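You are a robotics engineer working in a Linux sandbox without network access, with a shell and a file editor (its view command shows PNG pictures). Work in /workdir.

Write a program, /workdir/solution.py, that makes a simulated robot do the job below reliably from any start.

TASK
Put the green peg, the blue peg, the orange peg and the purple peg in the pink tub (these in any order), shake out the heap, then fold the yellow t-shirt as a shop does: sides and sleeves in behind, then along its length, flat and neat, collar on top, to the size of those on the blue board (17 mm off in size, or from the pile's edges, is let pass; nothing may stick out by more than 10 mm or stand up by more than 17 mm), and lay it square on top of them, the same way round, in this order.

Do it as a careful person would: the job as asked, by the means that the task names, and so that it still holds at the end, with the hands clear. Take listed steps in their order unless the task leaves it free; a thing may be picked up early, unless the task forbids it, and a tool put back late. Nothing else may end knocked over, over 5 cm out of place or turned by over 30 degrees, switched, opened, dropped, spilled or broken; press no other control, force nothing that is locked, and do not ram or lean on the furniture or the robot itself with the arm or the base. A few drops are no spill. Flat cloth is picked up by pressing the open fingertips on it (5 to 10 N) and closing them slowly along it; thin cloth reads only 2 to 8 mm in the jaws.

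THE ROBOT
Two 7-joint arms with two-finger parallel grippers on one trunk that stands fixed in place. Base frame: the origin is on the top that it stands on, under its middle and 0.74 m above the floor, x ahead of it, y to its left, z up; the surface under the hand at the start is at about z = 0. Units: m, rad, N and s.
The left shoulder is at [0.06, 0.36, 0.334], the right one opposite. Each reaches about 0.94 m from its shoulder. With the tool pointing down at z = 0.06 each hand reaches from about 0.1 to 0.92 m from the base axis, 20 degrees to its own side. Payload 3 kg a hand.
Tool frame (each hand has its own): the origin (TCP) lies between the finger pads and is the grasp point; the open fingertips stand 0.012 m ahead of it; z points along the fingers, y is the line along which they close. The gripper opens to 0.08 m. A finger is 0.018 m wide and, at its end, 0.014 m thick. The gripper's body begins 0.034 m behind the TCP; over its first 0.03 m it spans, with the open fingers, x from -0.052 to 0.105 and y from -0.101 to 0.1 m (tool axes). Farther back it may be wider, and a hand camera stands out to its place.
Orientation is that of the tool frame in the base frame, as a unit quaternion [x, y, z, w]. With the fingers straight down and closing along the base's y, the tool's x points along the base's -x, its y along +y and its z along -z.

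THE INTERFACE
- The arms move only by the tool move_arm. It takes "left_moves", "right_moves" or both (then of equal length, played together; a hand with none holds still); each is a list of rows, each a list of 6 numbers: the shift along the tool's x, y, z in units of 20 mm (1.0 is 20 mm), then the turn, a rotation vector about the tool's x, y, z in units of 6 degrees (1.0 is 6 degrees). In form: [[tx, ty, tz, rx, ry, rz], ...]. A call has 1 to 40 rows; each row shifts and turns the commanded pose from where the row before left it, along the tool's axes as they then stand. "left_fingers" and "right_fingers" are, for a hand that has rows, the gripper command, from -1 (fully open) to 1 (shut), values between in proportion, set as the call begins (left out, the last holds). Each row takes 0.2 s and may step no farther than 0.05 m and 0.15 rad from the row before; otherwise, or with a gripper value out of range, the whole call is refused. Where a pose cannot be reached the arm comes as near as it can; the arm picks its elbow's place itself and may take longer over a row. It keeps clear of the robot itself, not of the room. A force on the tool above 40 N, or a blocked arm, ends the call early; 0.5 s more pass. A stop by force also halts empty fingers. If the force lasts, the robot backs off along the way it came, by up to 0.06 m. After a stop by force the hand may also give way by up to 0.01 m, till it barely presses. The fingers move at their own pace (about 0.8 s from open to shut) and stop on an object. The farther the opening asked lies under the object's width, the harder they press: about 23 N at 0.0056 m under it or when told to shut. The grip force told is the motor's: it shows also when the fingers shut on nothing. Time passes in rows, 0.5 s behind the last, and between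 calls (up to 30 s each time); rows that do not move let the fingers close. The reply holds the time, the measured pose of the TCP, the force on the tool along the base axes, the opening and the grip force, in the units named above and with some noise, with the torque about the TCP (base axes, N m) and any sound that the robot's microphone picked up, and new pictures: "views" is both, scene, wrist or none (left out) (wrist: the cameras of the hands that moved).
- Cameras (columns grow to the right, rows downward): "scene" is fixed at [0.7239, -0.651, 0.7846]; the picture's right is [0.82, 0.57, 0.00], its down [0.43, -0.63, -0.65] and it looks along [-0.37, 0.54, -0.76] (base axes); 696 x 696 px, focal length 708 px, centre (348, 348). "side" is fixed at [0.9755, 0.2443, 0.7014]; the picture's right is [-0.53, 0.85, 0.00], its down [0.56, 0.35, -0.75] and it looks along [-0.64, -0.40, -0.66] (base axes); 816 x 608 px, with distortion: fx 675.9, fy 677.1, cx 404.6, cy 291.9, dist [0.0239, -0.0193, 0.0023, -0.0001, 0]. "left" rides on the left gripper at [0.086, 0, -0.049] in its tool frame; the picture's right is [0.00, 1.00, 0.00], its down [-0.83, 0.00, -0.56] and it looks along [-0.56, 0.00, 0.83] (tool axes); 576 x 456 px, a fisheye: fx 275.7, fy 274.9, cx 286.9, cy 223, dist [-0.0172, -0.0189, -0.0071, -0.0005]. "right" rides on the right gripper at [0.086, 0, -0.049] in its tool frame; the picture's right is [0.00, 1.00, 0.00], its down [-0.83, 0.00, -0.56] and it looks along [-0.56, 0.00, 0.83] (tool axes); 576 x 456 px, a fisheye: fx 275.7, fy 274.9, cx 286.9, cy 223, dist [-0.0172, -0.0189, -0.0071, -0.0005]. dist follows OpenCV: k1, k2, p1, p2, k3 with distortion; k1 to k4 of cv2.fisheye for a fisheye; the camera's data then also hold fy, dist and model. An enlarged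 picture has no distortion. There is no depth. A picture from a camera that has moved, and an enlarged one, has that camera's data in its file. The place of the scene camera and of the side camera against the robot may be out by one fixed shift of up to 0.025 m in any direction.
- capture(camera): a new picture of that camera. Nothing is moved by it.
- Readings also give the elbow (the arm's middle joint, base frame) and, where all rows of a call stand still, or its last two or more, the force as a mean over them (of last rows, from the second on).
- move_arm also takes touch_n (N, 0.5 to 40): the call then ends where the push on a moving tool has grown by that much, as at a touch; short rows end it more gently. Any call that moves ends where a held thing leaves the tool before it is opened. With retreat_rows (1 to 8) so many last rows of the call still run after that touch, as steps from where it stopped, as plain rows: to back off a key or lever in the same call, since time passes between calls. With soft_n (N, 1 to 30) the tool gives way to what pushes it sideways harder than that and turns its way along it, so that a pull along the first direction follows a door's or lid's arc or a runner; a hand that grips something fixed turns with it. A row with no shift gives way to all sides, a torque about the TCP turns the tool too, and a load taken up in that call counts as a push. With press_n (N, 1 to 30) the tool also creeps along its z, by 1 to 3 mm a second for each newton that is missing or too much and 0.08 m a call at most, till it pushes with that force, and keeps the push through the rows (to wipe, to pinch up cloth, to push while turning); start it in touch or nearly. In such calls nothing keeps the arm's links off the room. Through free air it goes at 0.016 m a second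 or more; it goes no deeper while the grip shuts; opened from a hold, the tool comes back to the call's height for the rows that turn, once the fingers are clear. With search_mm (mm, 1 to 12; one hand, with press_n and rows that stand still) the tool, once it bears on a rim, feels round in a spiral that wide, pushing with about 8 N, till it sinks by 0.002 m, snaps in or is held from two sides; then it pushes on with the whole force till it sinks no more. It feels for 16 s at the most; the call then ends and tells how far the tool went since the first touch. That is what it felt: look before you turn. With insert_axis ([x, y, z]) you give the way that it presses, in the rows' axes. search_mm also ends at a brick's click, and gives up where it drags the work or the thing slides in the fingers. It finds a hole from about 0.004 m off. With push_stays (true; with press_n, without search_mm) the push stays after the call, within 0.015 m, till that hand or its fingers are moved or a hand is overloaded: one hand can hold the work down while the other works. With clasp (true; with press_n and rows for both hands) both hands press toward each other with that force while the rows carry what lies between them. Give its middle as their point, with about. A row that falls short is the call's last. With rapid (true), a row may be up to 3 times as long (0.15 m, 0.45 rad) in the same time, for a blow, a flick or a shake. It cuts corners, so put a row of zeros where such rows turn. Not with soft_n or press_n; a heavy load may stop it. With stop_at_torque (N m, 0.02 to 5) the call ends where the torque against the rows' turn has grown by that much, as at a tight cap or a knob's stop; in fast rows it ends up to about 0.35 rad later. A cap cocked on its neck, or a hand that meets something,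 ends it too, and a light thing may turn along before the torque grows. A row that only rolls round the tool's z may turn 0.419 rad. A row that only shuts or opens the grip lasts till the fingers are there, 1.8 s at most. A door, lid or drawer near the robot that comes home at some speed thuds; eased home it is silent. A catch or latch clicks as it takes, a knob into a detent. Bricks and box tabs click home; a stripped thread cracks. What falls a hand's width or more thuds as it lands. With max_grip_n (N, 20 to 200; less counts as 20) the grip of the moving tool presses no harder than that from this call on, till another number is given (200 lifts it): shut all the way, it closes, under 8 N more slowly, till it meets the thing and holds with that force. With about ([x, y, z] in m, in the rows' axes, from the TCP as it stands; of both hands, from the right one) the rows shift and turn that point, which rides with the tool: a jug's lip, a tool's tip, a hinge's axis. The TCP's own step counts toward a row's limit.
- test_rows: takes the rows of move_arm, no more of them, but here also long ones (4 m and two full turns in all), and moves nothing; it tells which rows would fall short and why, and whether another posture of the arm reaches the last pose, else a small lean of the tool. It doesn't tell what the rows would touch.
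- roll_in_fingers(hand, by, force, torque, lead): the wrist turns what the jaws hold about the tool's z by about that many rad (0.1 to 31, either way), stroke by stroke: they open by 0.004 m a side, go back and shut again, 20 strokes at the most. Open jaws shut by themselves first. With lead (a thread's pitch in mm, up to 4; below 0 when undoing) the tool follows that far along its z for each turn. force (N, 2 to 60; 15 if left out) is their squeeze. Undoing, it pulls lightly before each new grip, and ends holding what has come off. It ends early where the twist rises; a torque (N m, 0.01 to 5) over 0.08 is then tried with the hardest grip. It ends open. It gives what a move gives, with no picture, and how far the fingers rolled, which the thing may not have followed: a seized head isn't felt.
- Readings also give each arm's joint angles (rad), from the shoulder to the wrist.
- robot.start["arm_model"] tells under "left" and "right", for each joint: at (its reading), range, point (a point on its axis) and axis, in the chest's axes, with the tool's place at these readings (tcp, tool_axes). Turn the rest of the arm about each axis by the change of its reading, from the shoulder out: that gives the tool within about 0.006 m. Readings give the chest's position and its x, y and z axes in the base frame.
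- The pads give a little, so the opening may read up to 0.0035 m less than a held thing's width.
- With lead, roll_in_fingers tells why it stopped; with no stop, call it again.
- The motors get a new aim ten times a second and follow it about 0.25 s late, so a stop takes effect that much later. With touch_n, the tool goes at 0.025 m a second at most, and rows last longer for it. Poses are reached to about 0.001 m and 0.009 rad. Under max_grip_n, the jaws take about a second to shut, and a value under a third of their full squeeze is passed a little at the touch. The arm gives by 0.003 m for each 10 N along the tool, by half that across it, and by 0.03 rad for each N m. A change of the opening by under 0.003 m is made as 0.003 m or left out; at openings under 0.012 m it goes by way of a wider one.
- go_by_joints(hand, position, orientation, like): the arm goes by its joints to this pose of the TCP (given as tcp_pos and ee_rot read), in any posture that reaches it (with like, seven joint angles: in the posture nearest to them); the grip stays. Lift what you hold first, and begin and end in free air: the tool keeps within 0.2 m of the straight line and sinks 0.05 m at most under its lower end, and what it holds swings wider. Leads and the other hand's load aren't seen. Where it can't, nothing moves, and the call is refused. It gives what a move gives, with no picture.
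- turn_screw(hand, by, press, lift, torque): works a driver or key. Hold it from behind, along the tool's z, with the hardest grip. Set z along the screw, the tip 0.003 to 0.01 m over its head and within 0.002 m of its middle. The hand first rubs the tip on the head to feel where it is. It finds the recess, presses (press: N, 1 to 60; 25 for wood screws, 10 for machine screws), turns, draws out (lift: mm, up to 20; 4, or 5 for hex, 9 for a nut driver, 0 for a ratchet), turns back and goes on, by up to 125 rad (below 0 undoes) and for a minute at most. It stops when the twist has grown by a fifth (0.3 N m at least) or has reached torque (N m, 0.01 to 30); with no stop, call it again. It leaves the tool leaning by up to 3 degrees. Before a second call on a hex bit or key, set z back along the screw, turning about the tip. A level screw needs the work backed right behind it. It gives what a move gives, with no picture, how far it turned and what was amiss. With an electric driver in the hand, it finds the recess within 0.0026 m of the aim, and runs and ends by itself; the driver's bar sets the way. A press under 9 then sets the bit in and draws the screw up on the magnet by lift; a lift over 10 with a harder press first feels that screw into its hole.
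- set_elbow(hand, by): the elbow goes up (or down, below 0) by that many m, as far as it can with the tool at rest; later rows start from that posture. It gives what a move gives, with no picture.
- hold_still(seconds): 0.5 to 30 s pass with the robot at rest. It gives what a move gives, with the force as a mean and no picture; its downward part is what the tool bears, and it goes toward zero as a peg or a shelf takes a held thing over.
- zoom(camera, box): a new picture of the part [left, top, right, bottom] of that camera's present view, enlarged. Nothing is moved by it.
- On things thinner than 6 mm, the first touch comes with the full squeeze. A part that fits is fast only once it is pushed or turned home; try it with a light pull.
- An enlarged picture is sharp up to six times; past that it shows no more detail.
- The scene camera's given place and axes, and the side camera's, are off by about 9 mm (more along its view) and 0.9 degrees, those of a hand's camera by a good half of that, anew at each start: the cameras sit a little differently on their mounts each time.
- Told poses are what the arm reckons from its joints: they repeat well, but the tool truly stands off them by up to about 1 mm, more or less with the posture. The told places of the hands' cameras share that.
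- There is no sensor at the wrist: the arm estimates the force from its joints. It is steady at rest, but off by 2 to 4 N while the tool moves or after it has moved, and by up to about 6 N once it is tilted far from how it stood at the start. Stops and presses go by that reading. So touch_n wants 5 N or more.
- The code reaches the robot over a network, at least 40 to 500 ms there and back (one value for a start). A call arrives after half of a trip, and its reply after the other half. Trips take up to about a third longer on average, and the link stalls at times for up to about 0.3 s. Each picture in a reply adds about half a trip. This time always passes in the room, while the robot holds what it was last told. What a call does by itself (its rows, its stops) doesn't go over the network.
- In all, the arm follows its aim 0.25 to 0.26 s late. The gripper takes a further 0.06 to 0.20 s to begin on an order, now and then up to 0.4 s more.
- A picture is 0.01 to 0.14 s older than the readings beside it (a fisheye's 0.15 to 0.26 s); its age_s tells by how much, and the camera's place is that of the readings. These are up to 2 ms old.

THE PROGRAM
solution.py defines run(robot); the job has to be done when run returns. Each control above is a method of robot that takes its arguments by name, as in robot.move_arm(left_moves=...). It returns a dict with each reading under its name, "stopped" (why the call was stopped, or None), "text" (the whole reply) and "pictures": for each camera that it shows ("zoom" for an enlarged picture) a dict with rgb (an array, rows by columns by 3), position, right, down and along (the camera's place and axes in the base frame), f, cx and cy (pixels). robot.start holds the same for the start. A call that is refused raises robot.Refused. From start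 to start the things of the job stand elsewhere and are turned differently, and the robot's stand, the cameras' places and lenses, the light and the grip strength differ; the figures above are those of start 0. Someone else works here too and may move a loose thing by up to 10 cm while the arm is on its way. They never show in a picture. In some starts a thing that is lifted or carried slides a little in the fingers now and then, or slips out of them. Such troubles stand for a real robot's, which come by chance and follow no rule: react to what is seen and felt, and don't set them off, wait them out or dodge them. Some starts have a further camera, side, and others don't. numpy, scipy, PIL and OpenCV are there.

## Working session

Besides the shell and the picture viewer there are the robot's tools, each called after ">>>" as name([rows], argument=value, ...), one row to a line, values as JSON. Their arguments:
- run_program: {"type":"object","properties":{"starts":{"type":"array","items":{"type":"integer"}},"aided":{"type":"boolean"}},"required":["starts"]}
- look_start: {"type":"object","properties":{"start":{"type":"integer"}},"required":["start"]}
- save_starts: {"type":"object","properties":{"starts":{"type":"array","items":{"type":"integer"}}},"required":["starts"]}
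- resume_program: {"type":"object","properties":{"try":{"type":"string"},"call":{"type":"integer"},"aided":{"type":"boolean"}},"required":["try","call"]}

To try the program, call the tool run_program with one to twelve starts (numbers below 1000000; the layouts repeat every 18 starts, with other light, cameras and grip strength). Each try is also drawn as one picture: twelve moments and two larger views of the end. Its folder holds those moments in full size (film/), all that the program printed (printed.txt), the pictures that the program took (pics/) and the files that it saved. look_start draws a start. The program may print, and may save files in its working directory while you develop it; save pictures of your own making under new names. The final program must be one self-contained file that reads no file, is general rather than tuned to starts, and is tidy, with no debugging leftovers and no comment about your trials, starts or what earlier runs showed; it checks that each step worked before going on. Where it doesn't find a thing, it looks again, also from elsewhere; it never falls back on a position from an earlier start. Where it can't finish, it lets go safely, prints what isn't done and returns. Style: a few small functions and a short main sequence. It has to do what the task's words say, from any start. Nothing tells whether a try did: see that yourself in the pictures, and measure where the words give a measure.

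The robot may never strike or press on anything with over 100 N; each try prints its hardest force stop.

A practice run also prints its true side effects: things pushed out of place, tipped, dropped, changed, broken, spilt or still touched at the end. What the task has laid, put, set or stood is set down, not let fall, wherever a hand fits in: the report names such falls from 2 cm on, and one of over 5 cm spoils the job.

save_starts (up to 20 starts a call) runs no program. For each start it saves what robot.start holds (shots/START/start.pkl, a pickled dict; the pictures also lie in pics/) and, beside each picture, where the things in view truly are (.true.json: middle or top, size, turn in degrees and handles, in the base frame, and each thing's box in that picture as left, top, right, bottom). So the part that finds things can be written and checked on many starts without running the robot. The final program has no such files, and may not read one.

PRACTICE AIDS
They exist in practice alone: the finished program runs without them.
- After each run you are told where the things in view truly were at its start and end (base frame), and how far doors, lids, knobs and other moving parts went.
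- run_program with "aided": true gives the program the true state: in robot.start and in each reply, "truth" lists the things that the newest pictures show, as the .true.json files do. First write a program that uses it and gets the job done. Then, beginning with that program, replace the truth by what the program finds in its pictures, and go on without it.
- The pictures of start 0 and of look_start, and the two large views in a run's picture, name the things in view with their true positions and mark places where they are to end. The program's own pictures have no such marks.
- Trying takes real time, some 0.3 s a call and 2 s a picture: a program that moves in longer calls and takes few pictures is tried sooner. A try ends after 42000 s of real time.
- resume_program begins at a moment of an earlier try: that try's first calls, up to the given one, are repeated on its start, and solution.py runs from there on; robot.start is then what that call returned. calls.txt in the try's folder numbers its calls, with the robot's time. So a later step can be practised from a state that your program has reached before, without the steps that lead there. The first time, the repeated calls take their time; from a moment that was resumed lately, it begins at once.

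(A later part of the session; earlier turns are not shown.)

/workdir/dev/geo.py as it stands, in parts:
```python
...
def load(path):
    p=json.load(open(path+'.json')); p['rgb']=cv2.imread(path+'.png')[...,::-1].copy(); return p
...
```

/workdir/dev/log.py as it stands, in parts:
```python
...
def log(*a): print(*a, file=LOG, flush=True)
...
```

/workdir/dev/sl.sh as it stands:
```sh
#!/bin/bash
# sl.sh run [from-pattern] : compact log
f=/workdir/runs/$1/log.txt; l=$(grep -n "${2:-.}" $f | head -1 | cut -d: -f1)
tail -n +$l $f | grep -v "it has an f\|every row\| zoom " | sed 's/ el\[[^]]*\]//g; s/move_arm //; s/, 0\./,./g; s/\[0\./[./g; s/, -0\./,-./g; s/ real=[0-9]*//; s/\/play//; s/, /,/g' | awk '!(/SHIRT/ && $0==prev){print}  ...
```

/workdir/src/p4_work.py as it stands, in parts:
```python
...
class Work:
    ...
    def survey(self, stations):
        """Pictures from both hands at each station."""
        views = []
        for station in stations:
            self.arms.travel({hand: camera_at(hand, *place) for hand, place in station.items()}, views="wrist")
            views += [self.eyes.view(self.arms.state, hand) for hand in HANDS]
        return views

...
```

View /workdir/dev/v/a.jpg

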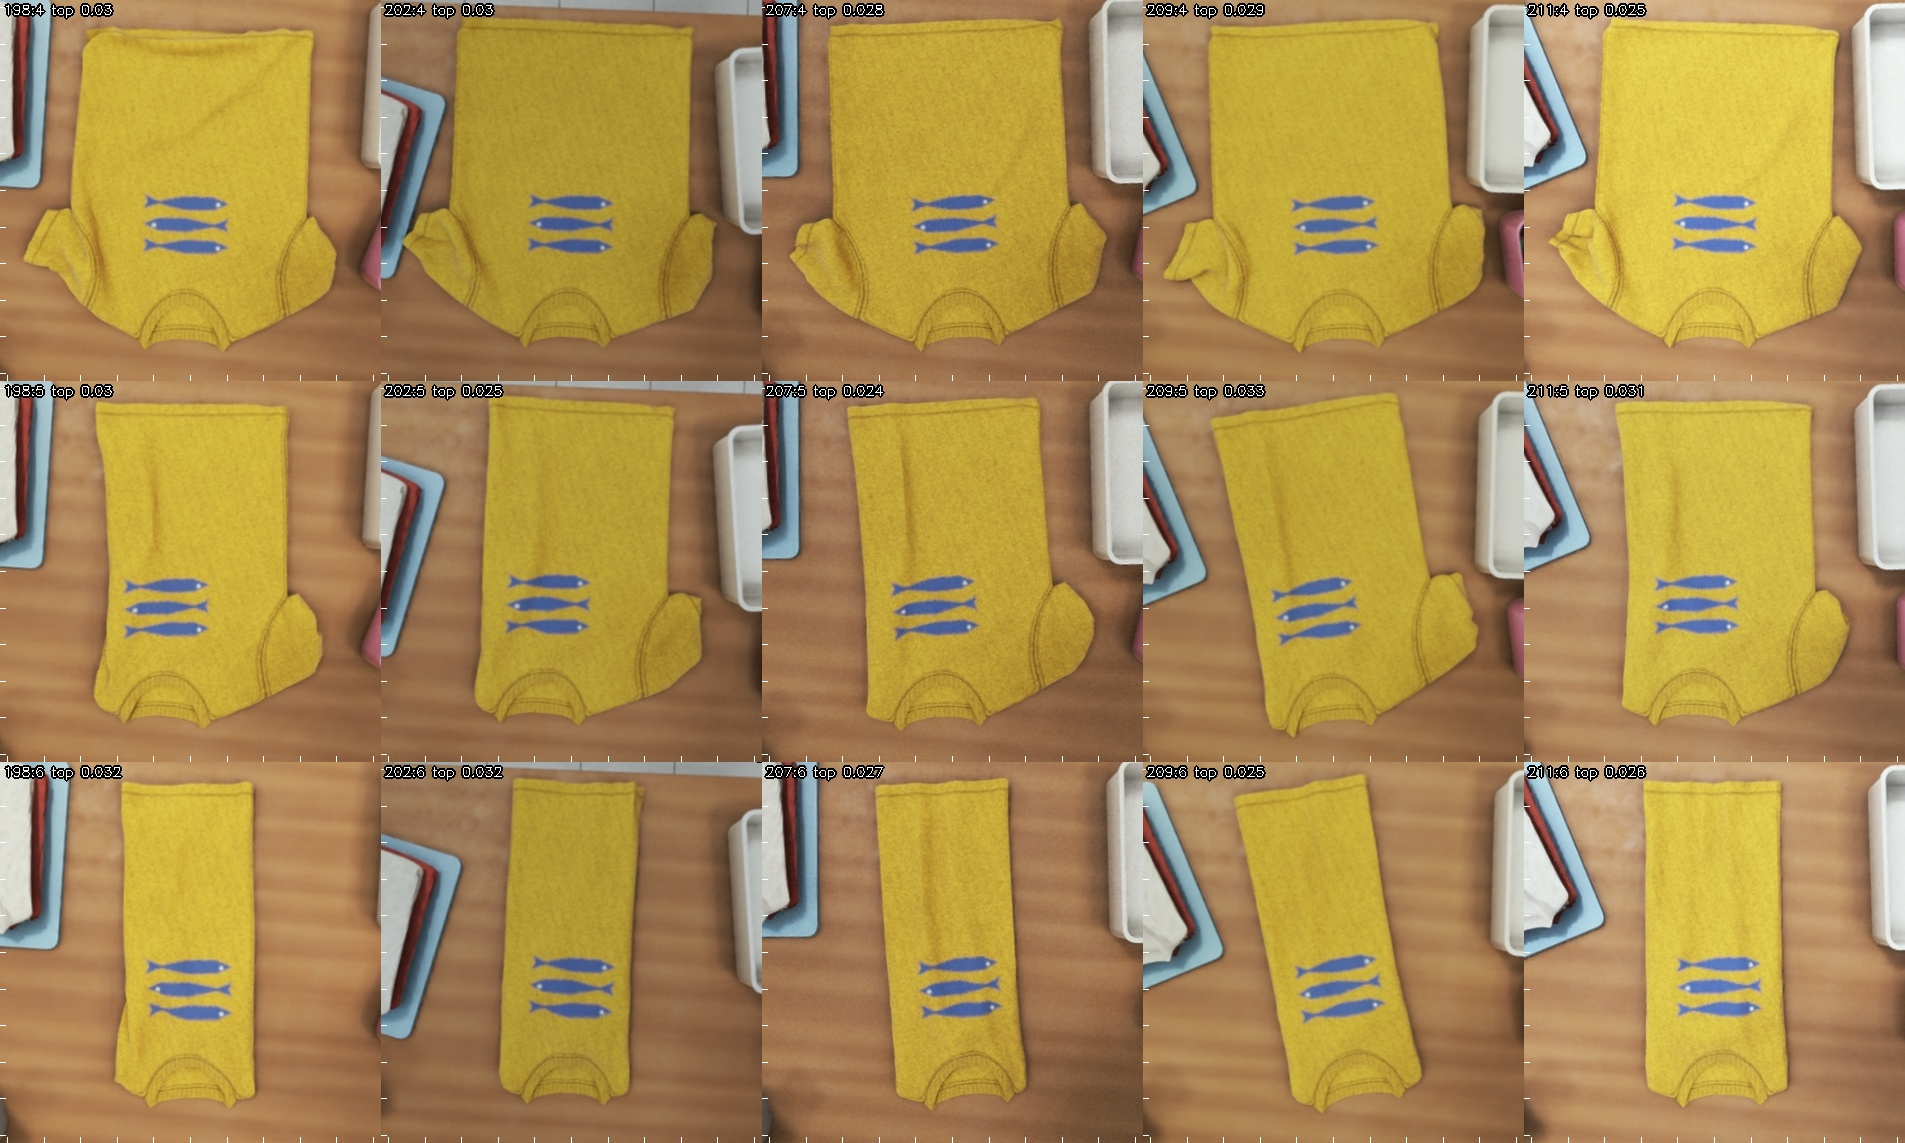

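```bash
cd /workdir; cat > dev/t_pinch.py <<'E'
import re,glob,sys,numpy as np
rows=[]
for f in sorted(sum((glob.glob(f'/workdir/runs/{r}_start*/log.txt') for r in sys.argv[1:]),[])):
    cur={}
    for l in open(f):
        if len(rows)>400: break
        m=re.match(r'(\d+) move_arm (\S*(?:pinch|nip)\S*) t=([\d.]+)',l)
        if not m: continue
        ph=m[2]; stop=re.search(r'\((\w+) hand\): the force on the tool passed its limit at (\d+)',l)
        for h,pos,e,F,g,gf in re.findall(r'\| ([lr])\d+ (\[.*?\]) (\[.*?\]) F(\[.*?\]) g([-\d.e]+) ([-\d.]+)',l):
            pos,e,F=eval(pos),eval(e),eval(F)
            if 'shut' not in ph: cur[h]=dict(run=f.split('/')[3][:3]+':'+f.split('/')[3][9:],n=m[1],ph=ph.split('/')[0][:12],h=h,pitch=e[1],z=pos[2],F=F[2],gap0=float(g),spike='',r=np.hypot(pos[0]-.06,pos[1]-(.36 if h=='l' else -.36)),t=float(m[3])); rows.append(cur[h])
            elif h in cur: cur[h].update(g=float(g),gf=float(gf),F2=F[2],dt=float(m[3])-cur[h]['t'])
            if stop and stop[1][0]==h and h in cur: cur[h]['spike']+=('S' if 'shut' in ph else 'D')+stop[2]
for ph in sorted({r['ph'] for r in rows}):
    for h in 'lr':
        R=[r for r in rows if r['ph']==ph and r['h']==h]
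        if R: print(ph,h,' '.join(f"[{r['pitch']} r{r['r']:.2f} z{r['z']*1000:.1f} F{r['F']:.0f} g{r.get('g',0)*1000:.1f} {r.get('dt',0):.0f}s{' '+r['spike'] if r['spike'] else ''}]" for r in R))
E
python3 dev/t_pinch.py 018 020
```

```text
fold_first_s l [0 r0.47 z71.4 F0 g0.0 0s] [0 r0.47 z42.4 F0 g0.0 0s] [0 r0.47 z33.1 F1 g0.0 0s] [0 r0.47 z29.4 F-0 g0.0 0s] [0 r0.47 z26.7 F1 g0.0 0s] [0 r0.47 z25.5 F0 g0.0 0s] [0 r0.47 z25.6 F0 g0.0 0s] [0 r0.47 z24.4 F0 g0.0 0s] [0 r0.47 z24.6 F0 g0.0 0s] [0 r0.47 z24.6 F0 g0.0 0s] [0 r0.47 z24.7 F-0 g0.0 0s] [0 r0.47 z24.5 F-1 g0.0 0s] [0 r0.47 z24.5 F-0 g0.0 0s] [0 r0.47 z24.5 F-1 g0.0 0s] [0 r0.47 z24.4 F-1 g0.0 0s] [0 r0.47 z24.4 F-1 g0.0 0s] [0 r0.47 z24.5 F-1 g0.0 0s] [0 r0.47 z24.9 F-1 g0.0 0s] [0 r0.47 z24.9 F-1 g0.0 0s] [0 r0.47 z24.9 F-1 g0.0 0s] [0 r0.47 z24.9 F-0 g0.0 0s] [0 r0.47 z23.9 F0 g0.0 0s] [0 r0.47 z24.0 F0 g0.0 0s] [0 r0.47 z24.9 F-1 g0.0 0s] [0 r0.47 z24.6 F-0 g0.0 0s] [0 r0.47 z24.9 F-1 g0.0 0s] [0 r0.47 z24.8 F-1 g0.0 0s] [0 r0.47 z23.9 F-1 g0.0 0s] [0 r0.47 z24.2 F-1 g0.0 0s] [0 r0.47 z24.2 F-1 g0.0 0s] [0 r0.47 z25.3 F-1 g0.0 0s] [0 r0.47 z24.1 F-1 g0.0 0s] [0 r0.47 z24.2 F-1 g0.0 0s] [0 r0.47 z25.2 F-1 g0.0 0s] [0 r0.47 z25.1 F-1 g0.0 0s] [0 r0.47 z24.2 F-1 g0.0 0s] [0 r0.47 z24.3 F-1 g0.0 0s] [0 r0.47 z24.3 F-1 g0.0 0s] [0 r0.47 z25.1 F-1 g0.0 0s] [0 r0.47 z24.6 F-0 g0.0 0s] [0 r0.52 z15.3 F2 g3.6 6s] [0 r0.51 z15.0 F5 g3.8 3s] [0 r0.46 z15.2 F7 g3.6 3s] [0 r0.47 z15.0 F4 g4.6 6s] [0 r0.48 z14.8 F9 g3.5 4s] [0 r0.45 z14.9 F12 g3.6 4s] [0 r0.47 z15.2 F4 g4.0 3s] [0 r0.47 z15.5 F6 g4.4 7s] [0 r0.46 z14.5 F11 g4.3 2s]
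fold_first_s r [-4 r0.28 z81.3 F-0 g0.0 0s] [-3 r0.28 z81.3 F-0 g0.0 0s] [-3 r0.28 z81.3 F-0 g0.0 0s] [-3 r0.28 z81.3 F0 g0.0 0s] [-3 r0.28 z81.3 F-0 g0.0 0s] [-3 r0.28 z81.3 F-0 g0.0 0s] [-3 r0.28 z81.3 F-0 g0.0 0s] [-3 r0.28 z81.3 F0 g0.0 0s] [-3 r0.28 z81.3 F-0 g0.0 0s] [-3 r0.28 z81.3 F-0 g0.0 0s] [-3 r0.28 z81.3 F-0 g0.0 0s] [-3 r0.28 z81.2 F-0 g0.0 0s] [-3 r0.28 z81.3 F-0 g0.0 0s] [-3 r0.28 z81.3 F-0 g0.0 0s] [-3 r0.28 z81.3 F-0 g0.0 0s] [-3 r0.28 z81.3 F-0 g0.0 0s] [-3 r0.28 z81.3 F-0 g0.0 0s] [-3 r0.28 z81.3 F-0 g0.0 0s] [-3 r0.28 z81.3 F-0 g0.0 0s] [-3 r0.28 z81.3 F-0 g0.0 0s] [-3 r0.28 z81.3 F-0 g0.0 0s] [-3 r0.28 z81.3 F-0 g0.0 0s] [-3 r0.28 z81.3 F-0 g0.0 0s] [-3 r0.28 z81.3 F-0 g0.0 0s] [-3 r0.28 z81.3 F-0 g0.0 0s] [-3 r0.28 z81.3 F-0 g0.0 0s] [-3 r0.28 z81.3 F-0 g0.0 0s] [-3 r0.28 z81.2 F-0 g0.0 0s] [-3 r0.28 z81.3 F-0 g0.0 0s] [-3 r0.28 z81.3 F-0 g0.0 0s] [-3 r0.28 z81.2 F-0 g0.0 0s] [-3 r0.28 z81.3 F-0 g0.0 0s] [-3 r0.28 z81.3 F-0 g0.0 0s] [-3 r0.28 z81.3 F-0 g0.0 0s] [-3 r0.28 z81.3 F-0 g0.0 0s] [-3 r0.28 z81.3 F-0 g0.0 0s] [-3 r0.28 z81.3 F-0 g0.0 0s] [-3 r0.28 z81.3 F-0 g0.0 0s] [-3 r0.28 z81.3 F-0 g0.0 0s] [-3 r0.28 z81.3 F-0 g0.0 0s] [-7 r0.26 z17.8 F-0 g0.0 6s] [-7 r0.26 z16.0 F0 g3.1 3s] [14 r0.23 z15.5 F30 g3.6 3s] [-4 r0.29 z14.7 F5 g4.6 6s] [-16 r0.24 z16.7 F4 g3.8 4s] [-7 r0.28 z15.1 F20 g3.6 4s] [12 r0.26 z16.0 F5 g3.6 3s] [-8 r0.28 z15.7 F6 g4.1 7s] [-17 r0.25 z16.5 F19 g3.5 2s S56]
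fold_second_ l [0 r0.65 z15.2 F3 g3.6 3s] [0 r0.58 z15.4 F6 g3.9 3s] [0 r0.59 z14.6 F4 g4.2 6s] [0 r0.62 z15.0 F5 g4.6 2s] [0 r0.58 z15.1 F5 g3.6 3s] [0 r0.57 z15.2 F5 g3.3 2s] [0 r0.61 z15.4 F6 g4.4 10s] [0 r0.60 z14.9 F0 g0.0 0s] [0 r0.60 z15.1 F0 g0.0 0s] [0 r0.60 z14.6 F4 g3.8 2s]
fold_second_ r [4 r0.27 z15.1 F5 g3.8 3s] [15 r0.23 z16.2 F11 g4.2 3s] [6 r0.29 z14.8 F13 g4.2 6s] [13 r0.26 z16.6 F4 g3.5 2s S51] [1 r0.30 z14.6 F6 g3.9 3s] [4 r0.32 z15.6 F2 g3.6 2s S55] [4 r0.29 z15.0 F8 g4.3 10s] [15 r0.24 z16.5 F10 g0.0 0s D50] [15 r0.25 z16.9 F1 g0.0 0s D57] [15 r0.25 z16.8 F8 g4.3 2s S51]
lay_flat l [8 r0.40 z15.0 F10 g2.6 2s] [6 r0.45 z15.3 F4 g3.1 3s] [0 r0.39 z14.5 F11 g2.5 3s] [0 r0.42 z14.9 F3 g3.0 3s] [8 r0.37 z15.7 F5 g3.0 3s] [6 r0.39 z14.7 F18 g2.5 3s] [7 r0.40 z15.3 F6 g2.7 2s] [0 r0.40 z14.7 F5 g2.8 3s] [8 r0.37 z15.4 F5 g2.7 3s] [6 r0.40 z15.5 F3 g2.6 3s] [6 r0.42 z15.2 F10 g2.7 2s] [0 r0.39 z14.7 F1 g2.7 2s]
lay_flat r [0 r0.69 z14.0 F2 g2.3 2s] [12 r0.68 z16.1 F3 g2.4 3s] [-16 r0.65 z16.8 F8 g2.3 3s] [0 r0.65 z14.5 F4 g2.4 3s] [0 r0.68 z15.4 F7 g2.8 3s] [12 r0.69 z16.0 F3 g2.5 3s] [0 r0.69 z14.1 F4 g3.0 2s] [0 r0.66 z14.4 F6 g2.4 3s] [11 r0.70 z15.8 F1 g2.4 3s] [11 r0.69 z16.0 F4 g2.3 3s] [16 r0.69 z16.3 F4 g2.6 2s] [15 r0.65 z17.1 F5 g2.4 2s]
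pull_out r [0 r0.32 z14.6 F6 g4.6 3s] [0 r0.38 z15.2 F4 g4.3 3s] [0 r0.37 z15.1 F8 g4.9 3s] [0 r0.34 z15.0 F4 g4.3 4s] [0 r0.38 z14.9 F12 g5.0 4s] [0 r0.37 z14.8 F6 g4.7 3s] [1 r0.32 z14.6 F6 g4.9 3s] [1 r0.35 z14.4 F8 g5.3 3s] [0 r0.38 z14.3 F6 g4.8 4s] [2 r0.37 z14.7 F6 g5.0 4s] [0 r0.37 z15.3 F2 g5.4 1s S62] [0 r0.37 z15.3 F10 g4.6 2s]
spread l [0 r0.67 z13.4 F2 g5.0 6s] [0 r0.69 z14.9 F4 g4.3 4s] [0 r0.76 z14.0 F4 g4.9 3s] [0 r0.74 z14.4 F7 g4.6 4s] [0 r0.71 z13.7 F3 g5.0 4s] [0 r0.71 z13.9 F2 g4.7 3s] [0 r0.68 z13.6 F4 g5.3 10s] [0 r0.75 z13.5 F3 g4.9 4s] [0 r0.72 z14.4 F5 g4.8 4s] [0 r0.71 z13.9 F3 g4.6 3s] [0 r0.67 z14.9 F5 g5.4 3s] [0 r0.75 z14.1 F3 g4.6 3s]
spread r [0 r0.52 z14.0 F4 g4.3 6s] [0 r0.58 z14.4 F4 g3.4 4s] [0 r0.55 z14.9 F5 g3.6 3s] [0 r0.53 z14.6 F2 g3.8 4s] [0 r0.56 z13.9 F5 g3.6 4s] [0 r0.54 z14.5 F3 g3.5 3s] [0 r0.52 z14.0 F4 g4.6 10s] [0 r0.53 z14.5 F5 g3.8 4s] [0 r0.56 z14.6 F2 g3.6 4s] [0 r0.54 z14.6 F5 g4.0 3s] [0 r0.54 z13.9 F2 g3.6 3s] [0 r0.55 z13.7 F4 g3.8 3s]
stack l [-18 r0.48 z18.0 F6 g2.6 3s] [25 r0.44 z18.5 F13 g4.8 3s] [-8 r0.43 z15.4 F4 g6.5 6s] [21 r0.46 z17.4 F5 g5.6 4s] [-14 r0.43 z16.9 F8 g6.0 4s] [6 r0.44 z16.9 F13 g6.0 3s]
stack r [-18 r0.46 z17.0 F4 g4.6 3s] [-22 r0.42 z18.4 F7 g4.6 3s] [-21 r0.47 z17.5 F4 g6.5 6s] [-21 r0.44 z17.9 F9 g5.3 4s] [-18 r0.48 z17.1 F6 g6.0 4s] [-23 r0.48 z17.8 F9 g5.8 3s]
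```

```bash
cd /workdir; python3 - <<'E'
import re
p=(0,0)
for l in open('runs/020_start207/log.txt'):
    m=re.match(r'(\d+) (\w+) (\S*) t=([\d.]+|None) real=(\d+)',l)
    if m and m[4]!='None':
        t,r=float(m[4]),int(m[5])
        if int(m[1])>40: print(m[1],m[3].replace('/play','')[-34:],'%.1fs'%(t-p[0]),r-p[1],re.findall(r'\| ([lr]\d+)',l)[:1],end=' ; ')
        p=(t,r)
E
nproc; uptime
```

```text
41 look/go/travel 9.6s 44 ['l18'] ; 43 look/go/travel 6.4s 31 ['l24'] ; 45 ready/go/travel 4.4s 16 ['l12'] ; 47 pull_out/pinch/follow 1.9s 33 ['r5'] ; 48 pull_out/pinch/shut 3.6s 137 ['r3'] ; 49 lay_down/lay_down/follow 3.6s 152 ['r14'] ; 50 lay_down/lay_down/follow 3.0s 95 ['r10'] ; 51 look/go/travel 3.6s 18 ['l13'] ; 53 ready/go/travel 8.0s 30 ['l29'] ; 55 spread/pinch/follow 1.9s 32 ['l5'] ; 56 spread/pinch/shut 4.0s 233 ['l3'] ; 57 fold_shirt/spread/follow 5.1s 331 ['l18'] ; 58 fold_shirt/spread/follow 1.1s 69 ['l2'] ; 59 fold_shirt/spread/follow 2.1s 133 ['l4'] ; 60 fold_shirt/spread/follow 0.9s 73 ['l1'] ; 61 fold_shirt/spread/shake 3.8s 251 ['l7'] ; 62 lay_down/lay_down/follow 4.2s 253 ['l17'] ; 63 lay_down/lay_down/follow 2.8s 147 ['l10'] ; 64 look/go/travel 5.0s 32 ['l21'] ; 66 ready/go/travel 9.6s 44 ['l20'] ; 68 lay_flat/pinch/follow 1.9s 38 ['l5'] ; 69 lay_flat/pinch/shut 3.4s 139 ['l3'] ; 70 fold_shirt/lay_flat/follow 3.5s 124 ['l13'] ; 71 fold_shirt/lay_flat/shake 2.4s 91 ['l7'] ; 72 lay_down/lay_down/follow 5.3s 196 ['l23'] ; 73 lay_down/lay_down/follow 2.9s 73 ['l11'] ; 74 look/go/travel 4.6s 24 ['l19'] ; 76 ready/go/travel 9.9s 46 ['l32'] ; 78 fold_first_side/pinch/follow 2.2s 32 ['l5'] ; 79 fold_first_side/pinch/shut 3.6s 147 ['l3'] ; 80 lay_down/lay_down/follow 4.2s 198 ['l14'] ; 81 lay_down/lay_down/follow 2.9s 109 ['l11'] ; 82 look/go/travel 6.6s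 31 ['l29'] ; 84 ready/go/travel 7.0s 30 ['l20'] ; 86 fold_second_side/pinch/follow 3.0s 42 ['l5'] ; 87 fold_second_side/pinch/shut 3.1s 127 ['l3'] ; 88 lay_down/lay_down/follow 4.2s 140 ['l14'] ; 89 lay_down/lay_down/follow 3.0s 64 ['l11'] ; 90 look/go/travel 4.8s 22 ['l20'] ; 92 look/go/travel 3.5s 21 ['l11'] ; 94 ready/go/travel 9.6s 45 ['l28'] ; 95 logged/approach/ready/raise_elbows 1.6s 6 [] ; 97 stack/pinch/follow 2.0s 31 ['l5'] ; 98 stack/pinch/shut 3.7s 132 ['l3'] ; 99 fold_shirt/stack/follow 5.4s 185 ['l20'] ; 100 stack/lay_down/follow 0.9s 38 ['l1'] ; 2
 05:36:04 up 1 day,  3:11,  0 users,  load average: 0.00, 0.03, 0.00
```

```bash
cd /workdir; dev/sl.sh 020_start209 "NEXT stack" | grep -v "stops so\|SHIRT" | sed "s/'stops so far[^']*',//" | cut -c1-420 | head -16; grep -A1 test_rows runs/020_start209/log.txt | grep -v "^--\|test_rows" | tail -4 | cut -c1-600; cat dev/ed.py; cat dev/looks.py
```

```text
   NEXT stack yaw 57.2 len 0.451 middle [ 0.389 -0.035] front True Site(hem=array([.563,.108]),yaw=50,middle=array([ 0.42158673,-.06052978]))
96 look/go/travel t=281.6  | l11 [.2999,.6605,.3199] [0,0,0] F[.0,.2,-1.5] g0.0155 0.0 | r11 [.3011,.2273,.3417] [15,22,0] F[.7,-1.7,1.1] g0.0155 0.0
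   PILE [.2131 0.2031] [.23  0.188] 69.4 TRUE ([.214,.203,.039],161.0)
98 ready/go/travel t=293.6  | l28 [.3462,-.0091,.1026] [-32,-27,0] F[1.4,-.3,-1.9] g0.0545 0.1 | r28 [.4474,-.0722,.1005] [148,-29,0] F[-1.5,-1.6,.9] g0.0545 0.0
99 test_rows plan_logged/approach/ready/shortfall t=None 
       ['left hand would fall short: row 3,4 (row 3: joint 3 at its end (1 is at the shoulder); short by 0.042 m and 0.209 rad; another posture of the arm reaches the last pose)']
100 ready/go/travel t=295.9  | l7 [.3388,-.0017,.0996] [-32,-26,0] F[-0.1,-1.4,-1.8] g0.0545 0.1 | r7 [.4498,-.0716,.1004] [148,-27,0] F[-1.0,-.4,1.1] g0.0545 0.0
101 test_rows plan_logged/approach/ready/shortfall t=None 
       ['left hand would fall short: row 8,9,10,11,12,13,14,15,16,17,18,19,20,21,22,23,24,25,26,27,28,29,30,31,32,33,34,35 (row 8: the arm would meet the other arm; short by 0.005 m and 0.0 rad; another posture of the arm reaches the last pose)','right hand would fall short: row 12 (row 12: the arm would meet the other arm; short by 0.033 m and 0.035 rad; another posture of the arm reaches the last pose)']
102 ready/go/travel t=304.5  | l39 [.3274,.0046,.0999] [-33,-31,0] F[-0.4,-1.9,-.7] g0.0545 0.1 | r39 [.4495,-.0714,.0995] [-32,19,0] F[-1.3,-.2,.6] g0.0545 0.0
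103 set_elbow plan_logged/approach/ready/raise_elbows t=306.3 
104 test_rows plan_logged/approach/ready/shortfall t=None 
       ['left hand would fall short: row 7,8,9,10,11,12,13,14,15,16,17,18,19,20,21,22,23,24,25,26,27,28,29,30 (row 7: the arm would meet the other arm; short by 0.099 m and 0.017 rad; another posture of the arm reaches the last pose)','right hand would fall short: row 22,23,24,28,29,30 (row 22: joint 2 at its end (1 is at the shoulder); short by 0.014 m and 0.122 rad; another posture of the arm reaches the last pose)
105 fold_shirt/let_go/follow t=307.5  | l2 [.3277,.0048,.1501] [-33,-31,0] F[1.0,-1.4,-2.2] g0.0545 0.1
106 fold_shirt/let_go/follow t=308.5  | r2 [.4493,-.0716,.1506] [-32,19,0] F[-0.1,-1.4,.0] g0.0545 0.0
107 look/go/travel t=313.4  | l20 [.2991,.66,.3203] [0,0,0] F[.3,-.9,-1.3] g0.0545 0.0 | r20 [.4876,.003,.4221] [40,22,0] F[-0.2,-1.7,-.9] g0.0545 0.1
       ['left hand would fall short: row 7, 8, 9, 10, 11, 12, 13, 14, 15, 16, 17, 18, 19, 20, 21, 22, 23, 24, 25, 26, 27, 28, 29, 30 (row 7: the arm would meet the other arm; short by 0.099 m and 0.017 rad; another posture of the arm reaches the last pose)', 'right hand would fall short: row 22, 23, 24, 28, 29, 30 (row 22: joint 2 at its end (1 is at the shoulder); short by 0.014 m and 0.122 rad; another posture of the arm reaches the last pose)']
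       ['left hand would fall short: row 4, 5 (row 4: joint 3 at its end (1 is at the shoulder); short by 0.031 m and 0.192 rad; another posture of the arm reaches the last pose)']
       ['left hand would fall short: row 3, 4 (row 3: joint 3 at its end (1 is at the shoulder); short by 0.042 m and 0.209 rad; another posture of the arm reaches the last pose)', 'right hand would fall short: row 25, 29, 30, 31, 32, 33, 34 (row 25: joint 1 at its end (1 is at the shoulder); short by 0.017 m and 0.105 rad; another posture of the arm reaches the last pose)']
       ['left hand would fall short: row 10, 11, 12, 13, 14, 15, 16, 17, 18, 19, 20, 21, 22, 23, 24, 25, 26, 27, 28, 29, 30, 31, 32, 33, 34, 35 (row 10: joint 3, 5, 6 at its end (1 is at the shoulder); short by 0.049 m and 0.035 rad; another posture of the arm reaches the last pose)', 'right hand would fall short: row 13, 14, 15, 20, 21, 23, 25, 26, 27, 28, 29, 31, 32, 33, 34, 35 (row 13: the arm would meet the other arm; short by 0.028 m and 0.017 rad; another posture of the arm reaches the last pose)']
import os; os.chdir('/workdir')
def sub(f,a,b,c=1):
    s=open(f).read(); assert a in s,(f,a); open(f,'w').write(s.replace(a,b,c))
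def between(f,a,b,new):
    s=open(f).read(); i=s.index(a); j=s.index(b,i) if b else len(s); open(f,'w').write(s[:i]+new+s[j:])
P1,P2,P3,P4,P5,P6='src/p1_core.py','src/p2_eyes.py','src/p3_things.py','src/p4_work.py','src/p5_pegs.py','src/p6_cloth.py'
from use import *
def load_look(f):
    pic,hand,q,err,tc,middle,truth=pickle.load(open(f,'rb')); e=Eyes(); e.error=err; e.table_colour=tc
    return View(e,hand,pic,Rotation.from_quat(q)),middle,truth
def looks(run): return [load_look(f) for f in sorted(glob.glob(f'/workdir/runs/{run}/look*.pkl'))]
```

```bash
cd /workdir; sed -n '96,101p' runs/020_start209/calls.txt | cut -c1-300; grep -E "^(87|92|94|96|98|100) " runs/020_start209/log.txt | grep -o "el\[[^]]*\]" | tr '\n' ' '; python3 - <<'E'
import pickle,glob,numpy as np
for f in sorted(glob.glob('/workdir/runs/019_start*/survey.pkl'))[:2]:
    for r in pickle.load(open(f,'rb')): print(r['left_joint angles'],r['right_joint angles'])
print([k for k in r])
E
```

```text
96 281.6 s move_arm
97 281.9 s zoom
98 293.6 s move_arm
99 293.8 s test_rows
100 295.9 s move_arm
101 296.0 s test_rows
el[0.28, 0.33, 0.58] el[0.14, -0.46, 0.63] el[0.34, 0.3, 0.49] el[0.25, -0.52, 0.55] el[0.02, 0.29, 0.65] el[0.14, -0.19, 0.6] el[0.02, 0.3, 0.65] el[0.08, -0.13, 0.56] el[0.09, 0.19, 0.61] el[0.17, -0.19, 0.59] el[0.1, 0.2, 0.62] el[0.17, -0.19, 0.59] [0.312, -0.18, -0.007, 1.459, 0.106, 2.159, 0.353] [0.075, -0.232, 0.047, 1.506, 0.056, 2.18, 0.145]
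[-0.01, -0.084, -0.375, 1.885, -0.038, 1.717, -0.024] [0.405, 0.391, 0.344, 1.628, -0.072, 1.4, 0.239]
[0.578, 0.332, 0.106, 1.688, 0.014, 1.382, 0.152] [-0.176, -0.38, -0.157, 2.318, -0.044, 1.587, 0.037]
[0.407, -0.14, 0.072, 2.297, -0.241, 0.681, -2.498] [0.147, -0.461, -0.187, 2.506, -0.445, 1.126, -1.388]
[0.112, -0.532, 0.068, 2.457, -0.188, 1.257, -1.34] [0.55, -0.08, -0.168, 2.232, -0.237, 0.674, -2.599]
[0.374, -0.182, -0.063, 1.461, 0.106, 2.157, 0.361] [-0.045, -0.237, 0.141, 1.511, 0.073, 2.178, 0.12]
[0.047, -0.08, -0.428, 1.871, -0.047, 1.728, -0.03] [0.319, 0.405, 0.442, 1.628, -0.108, 1.403, 0.265]
[0.635, 0.339, 0.04, 1.684, 0.023, 1.379, 0.15] [-0.264, -0.382, -0.077, 2.318, -0.023, 1.588, 0.017]
[0.461, -0.134, 0.016, 2.29, -0.243, 0.691, -2.496] [0.035, -0.454, -0.086, 2.51, -0.398, 1.103, -1.426]
[0.155, -0.531, 0.023, 2.459, -0.201, 1.253, -1.332] [0.44, -0.077, -0.059, 2.231, -0.213, 0.675, -2.621]
['stopped', 'text', 'time', 'left_tcp_pos', 'left_ee_rot', 'left_force', 'left_mean force', 'left_torque', 'left_finger_gap', 'left_grip_force', 'left_joint angles', 'left_elbow', 'right_tcp_pos', 'right_ee_rot', 'right_force', 'right_mean force', 'right_torque', 'right_finger_gap', 'right_grip_force', 'right_joint angles', 'right_elbow', "left joints allow a turn about the tool's z of", "right joints allow a turn about the tool's z of", 'chest position', 'chest axes', 'truth', 'pictures']
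```

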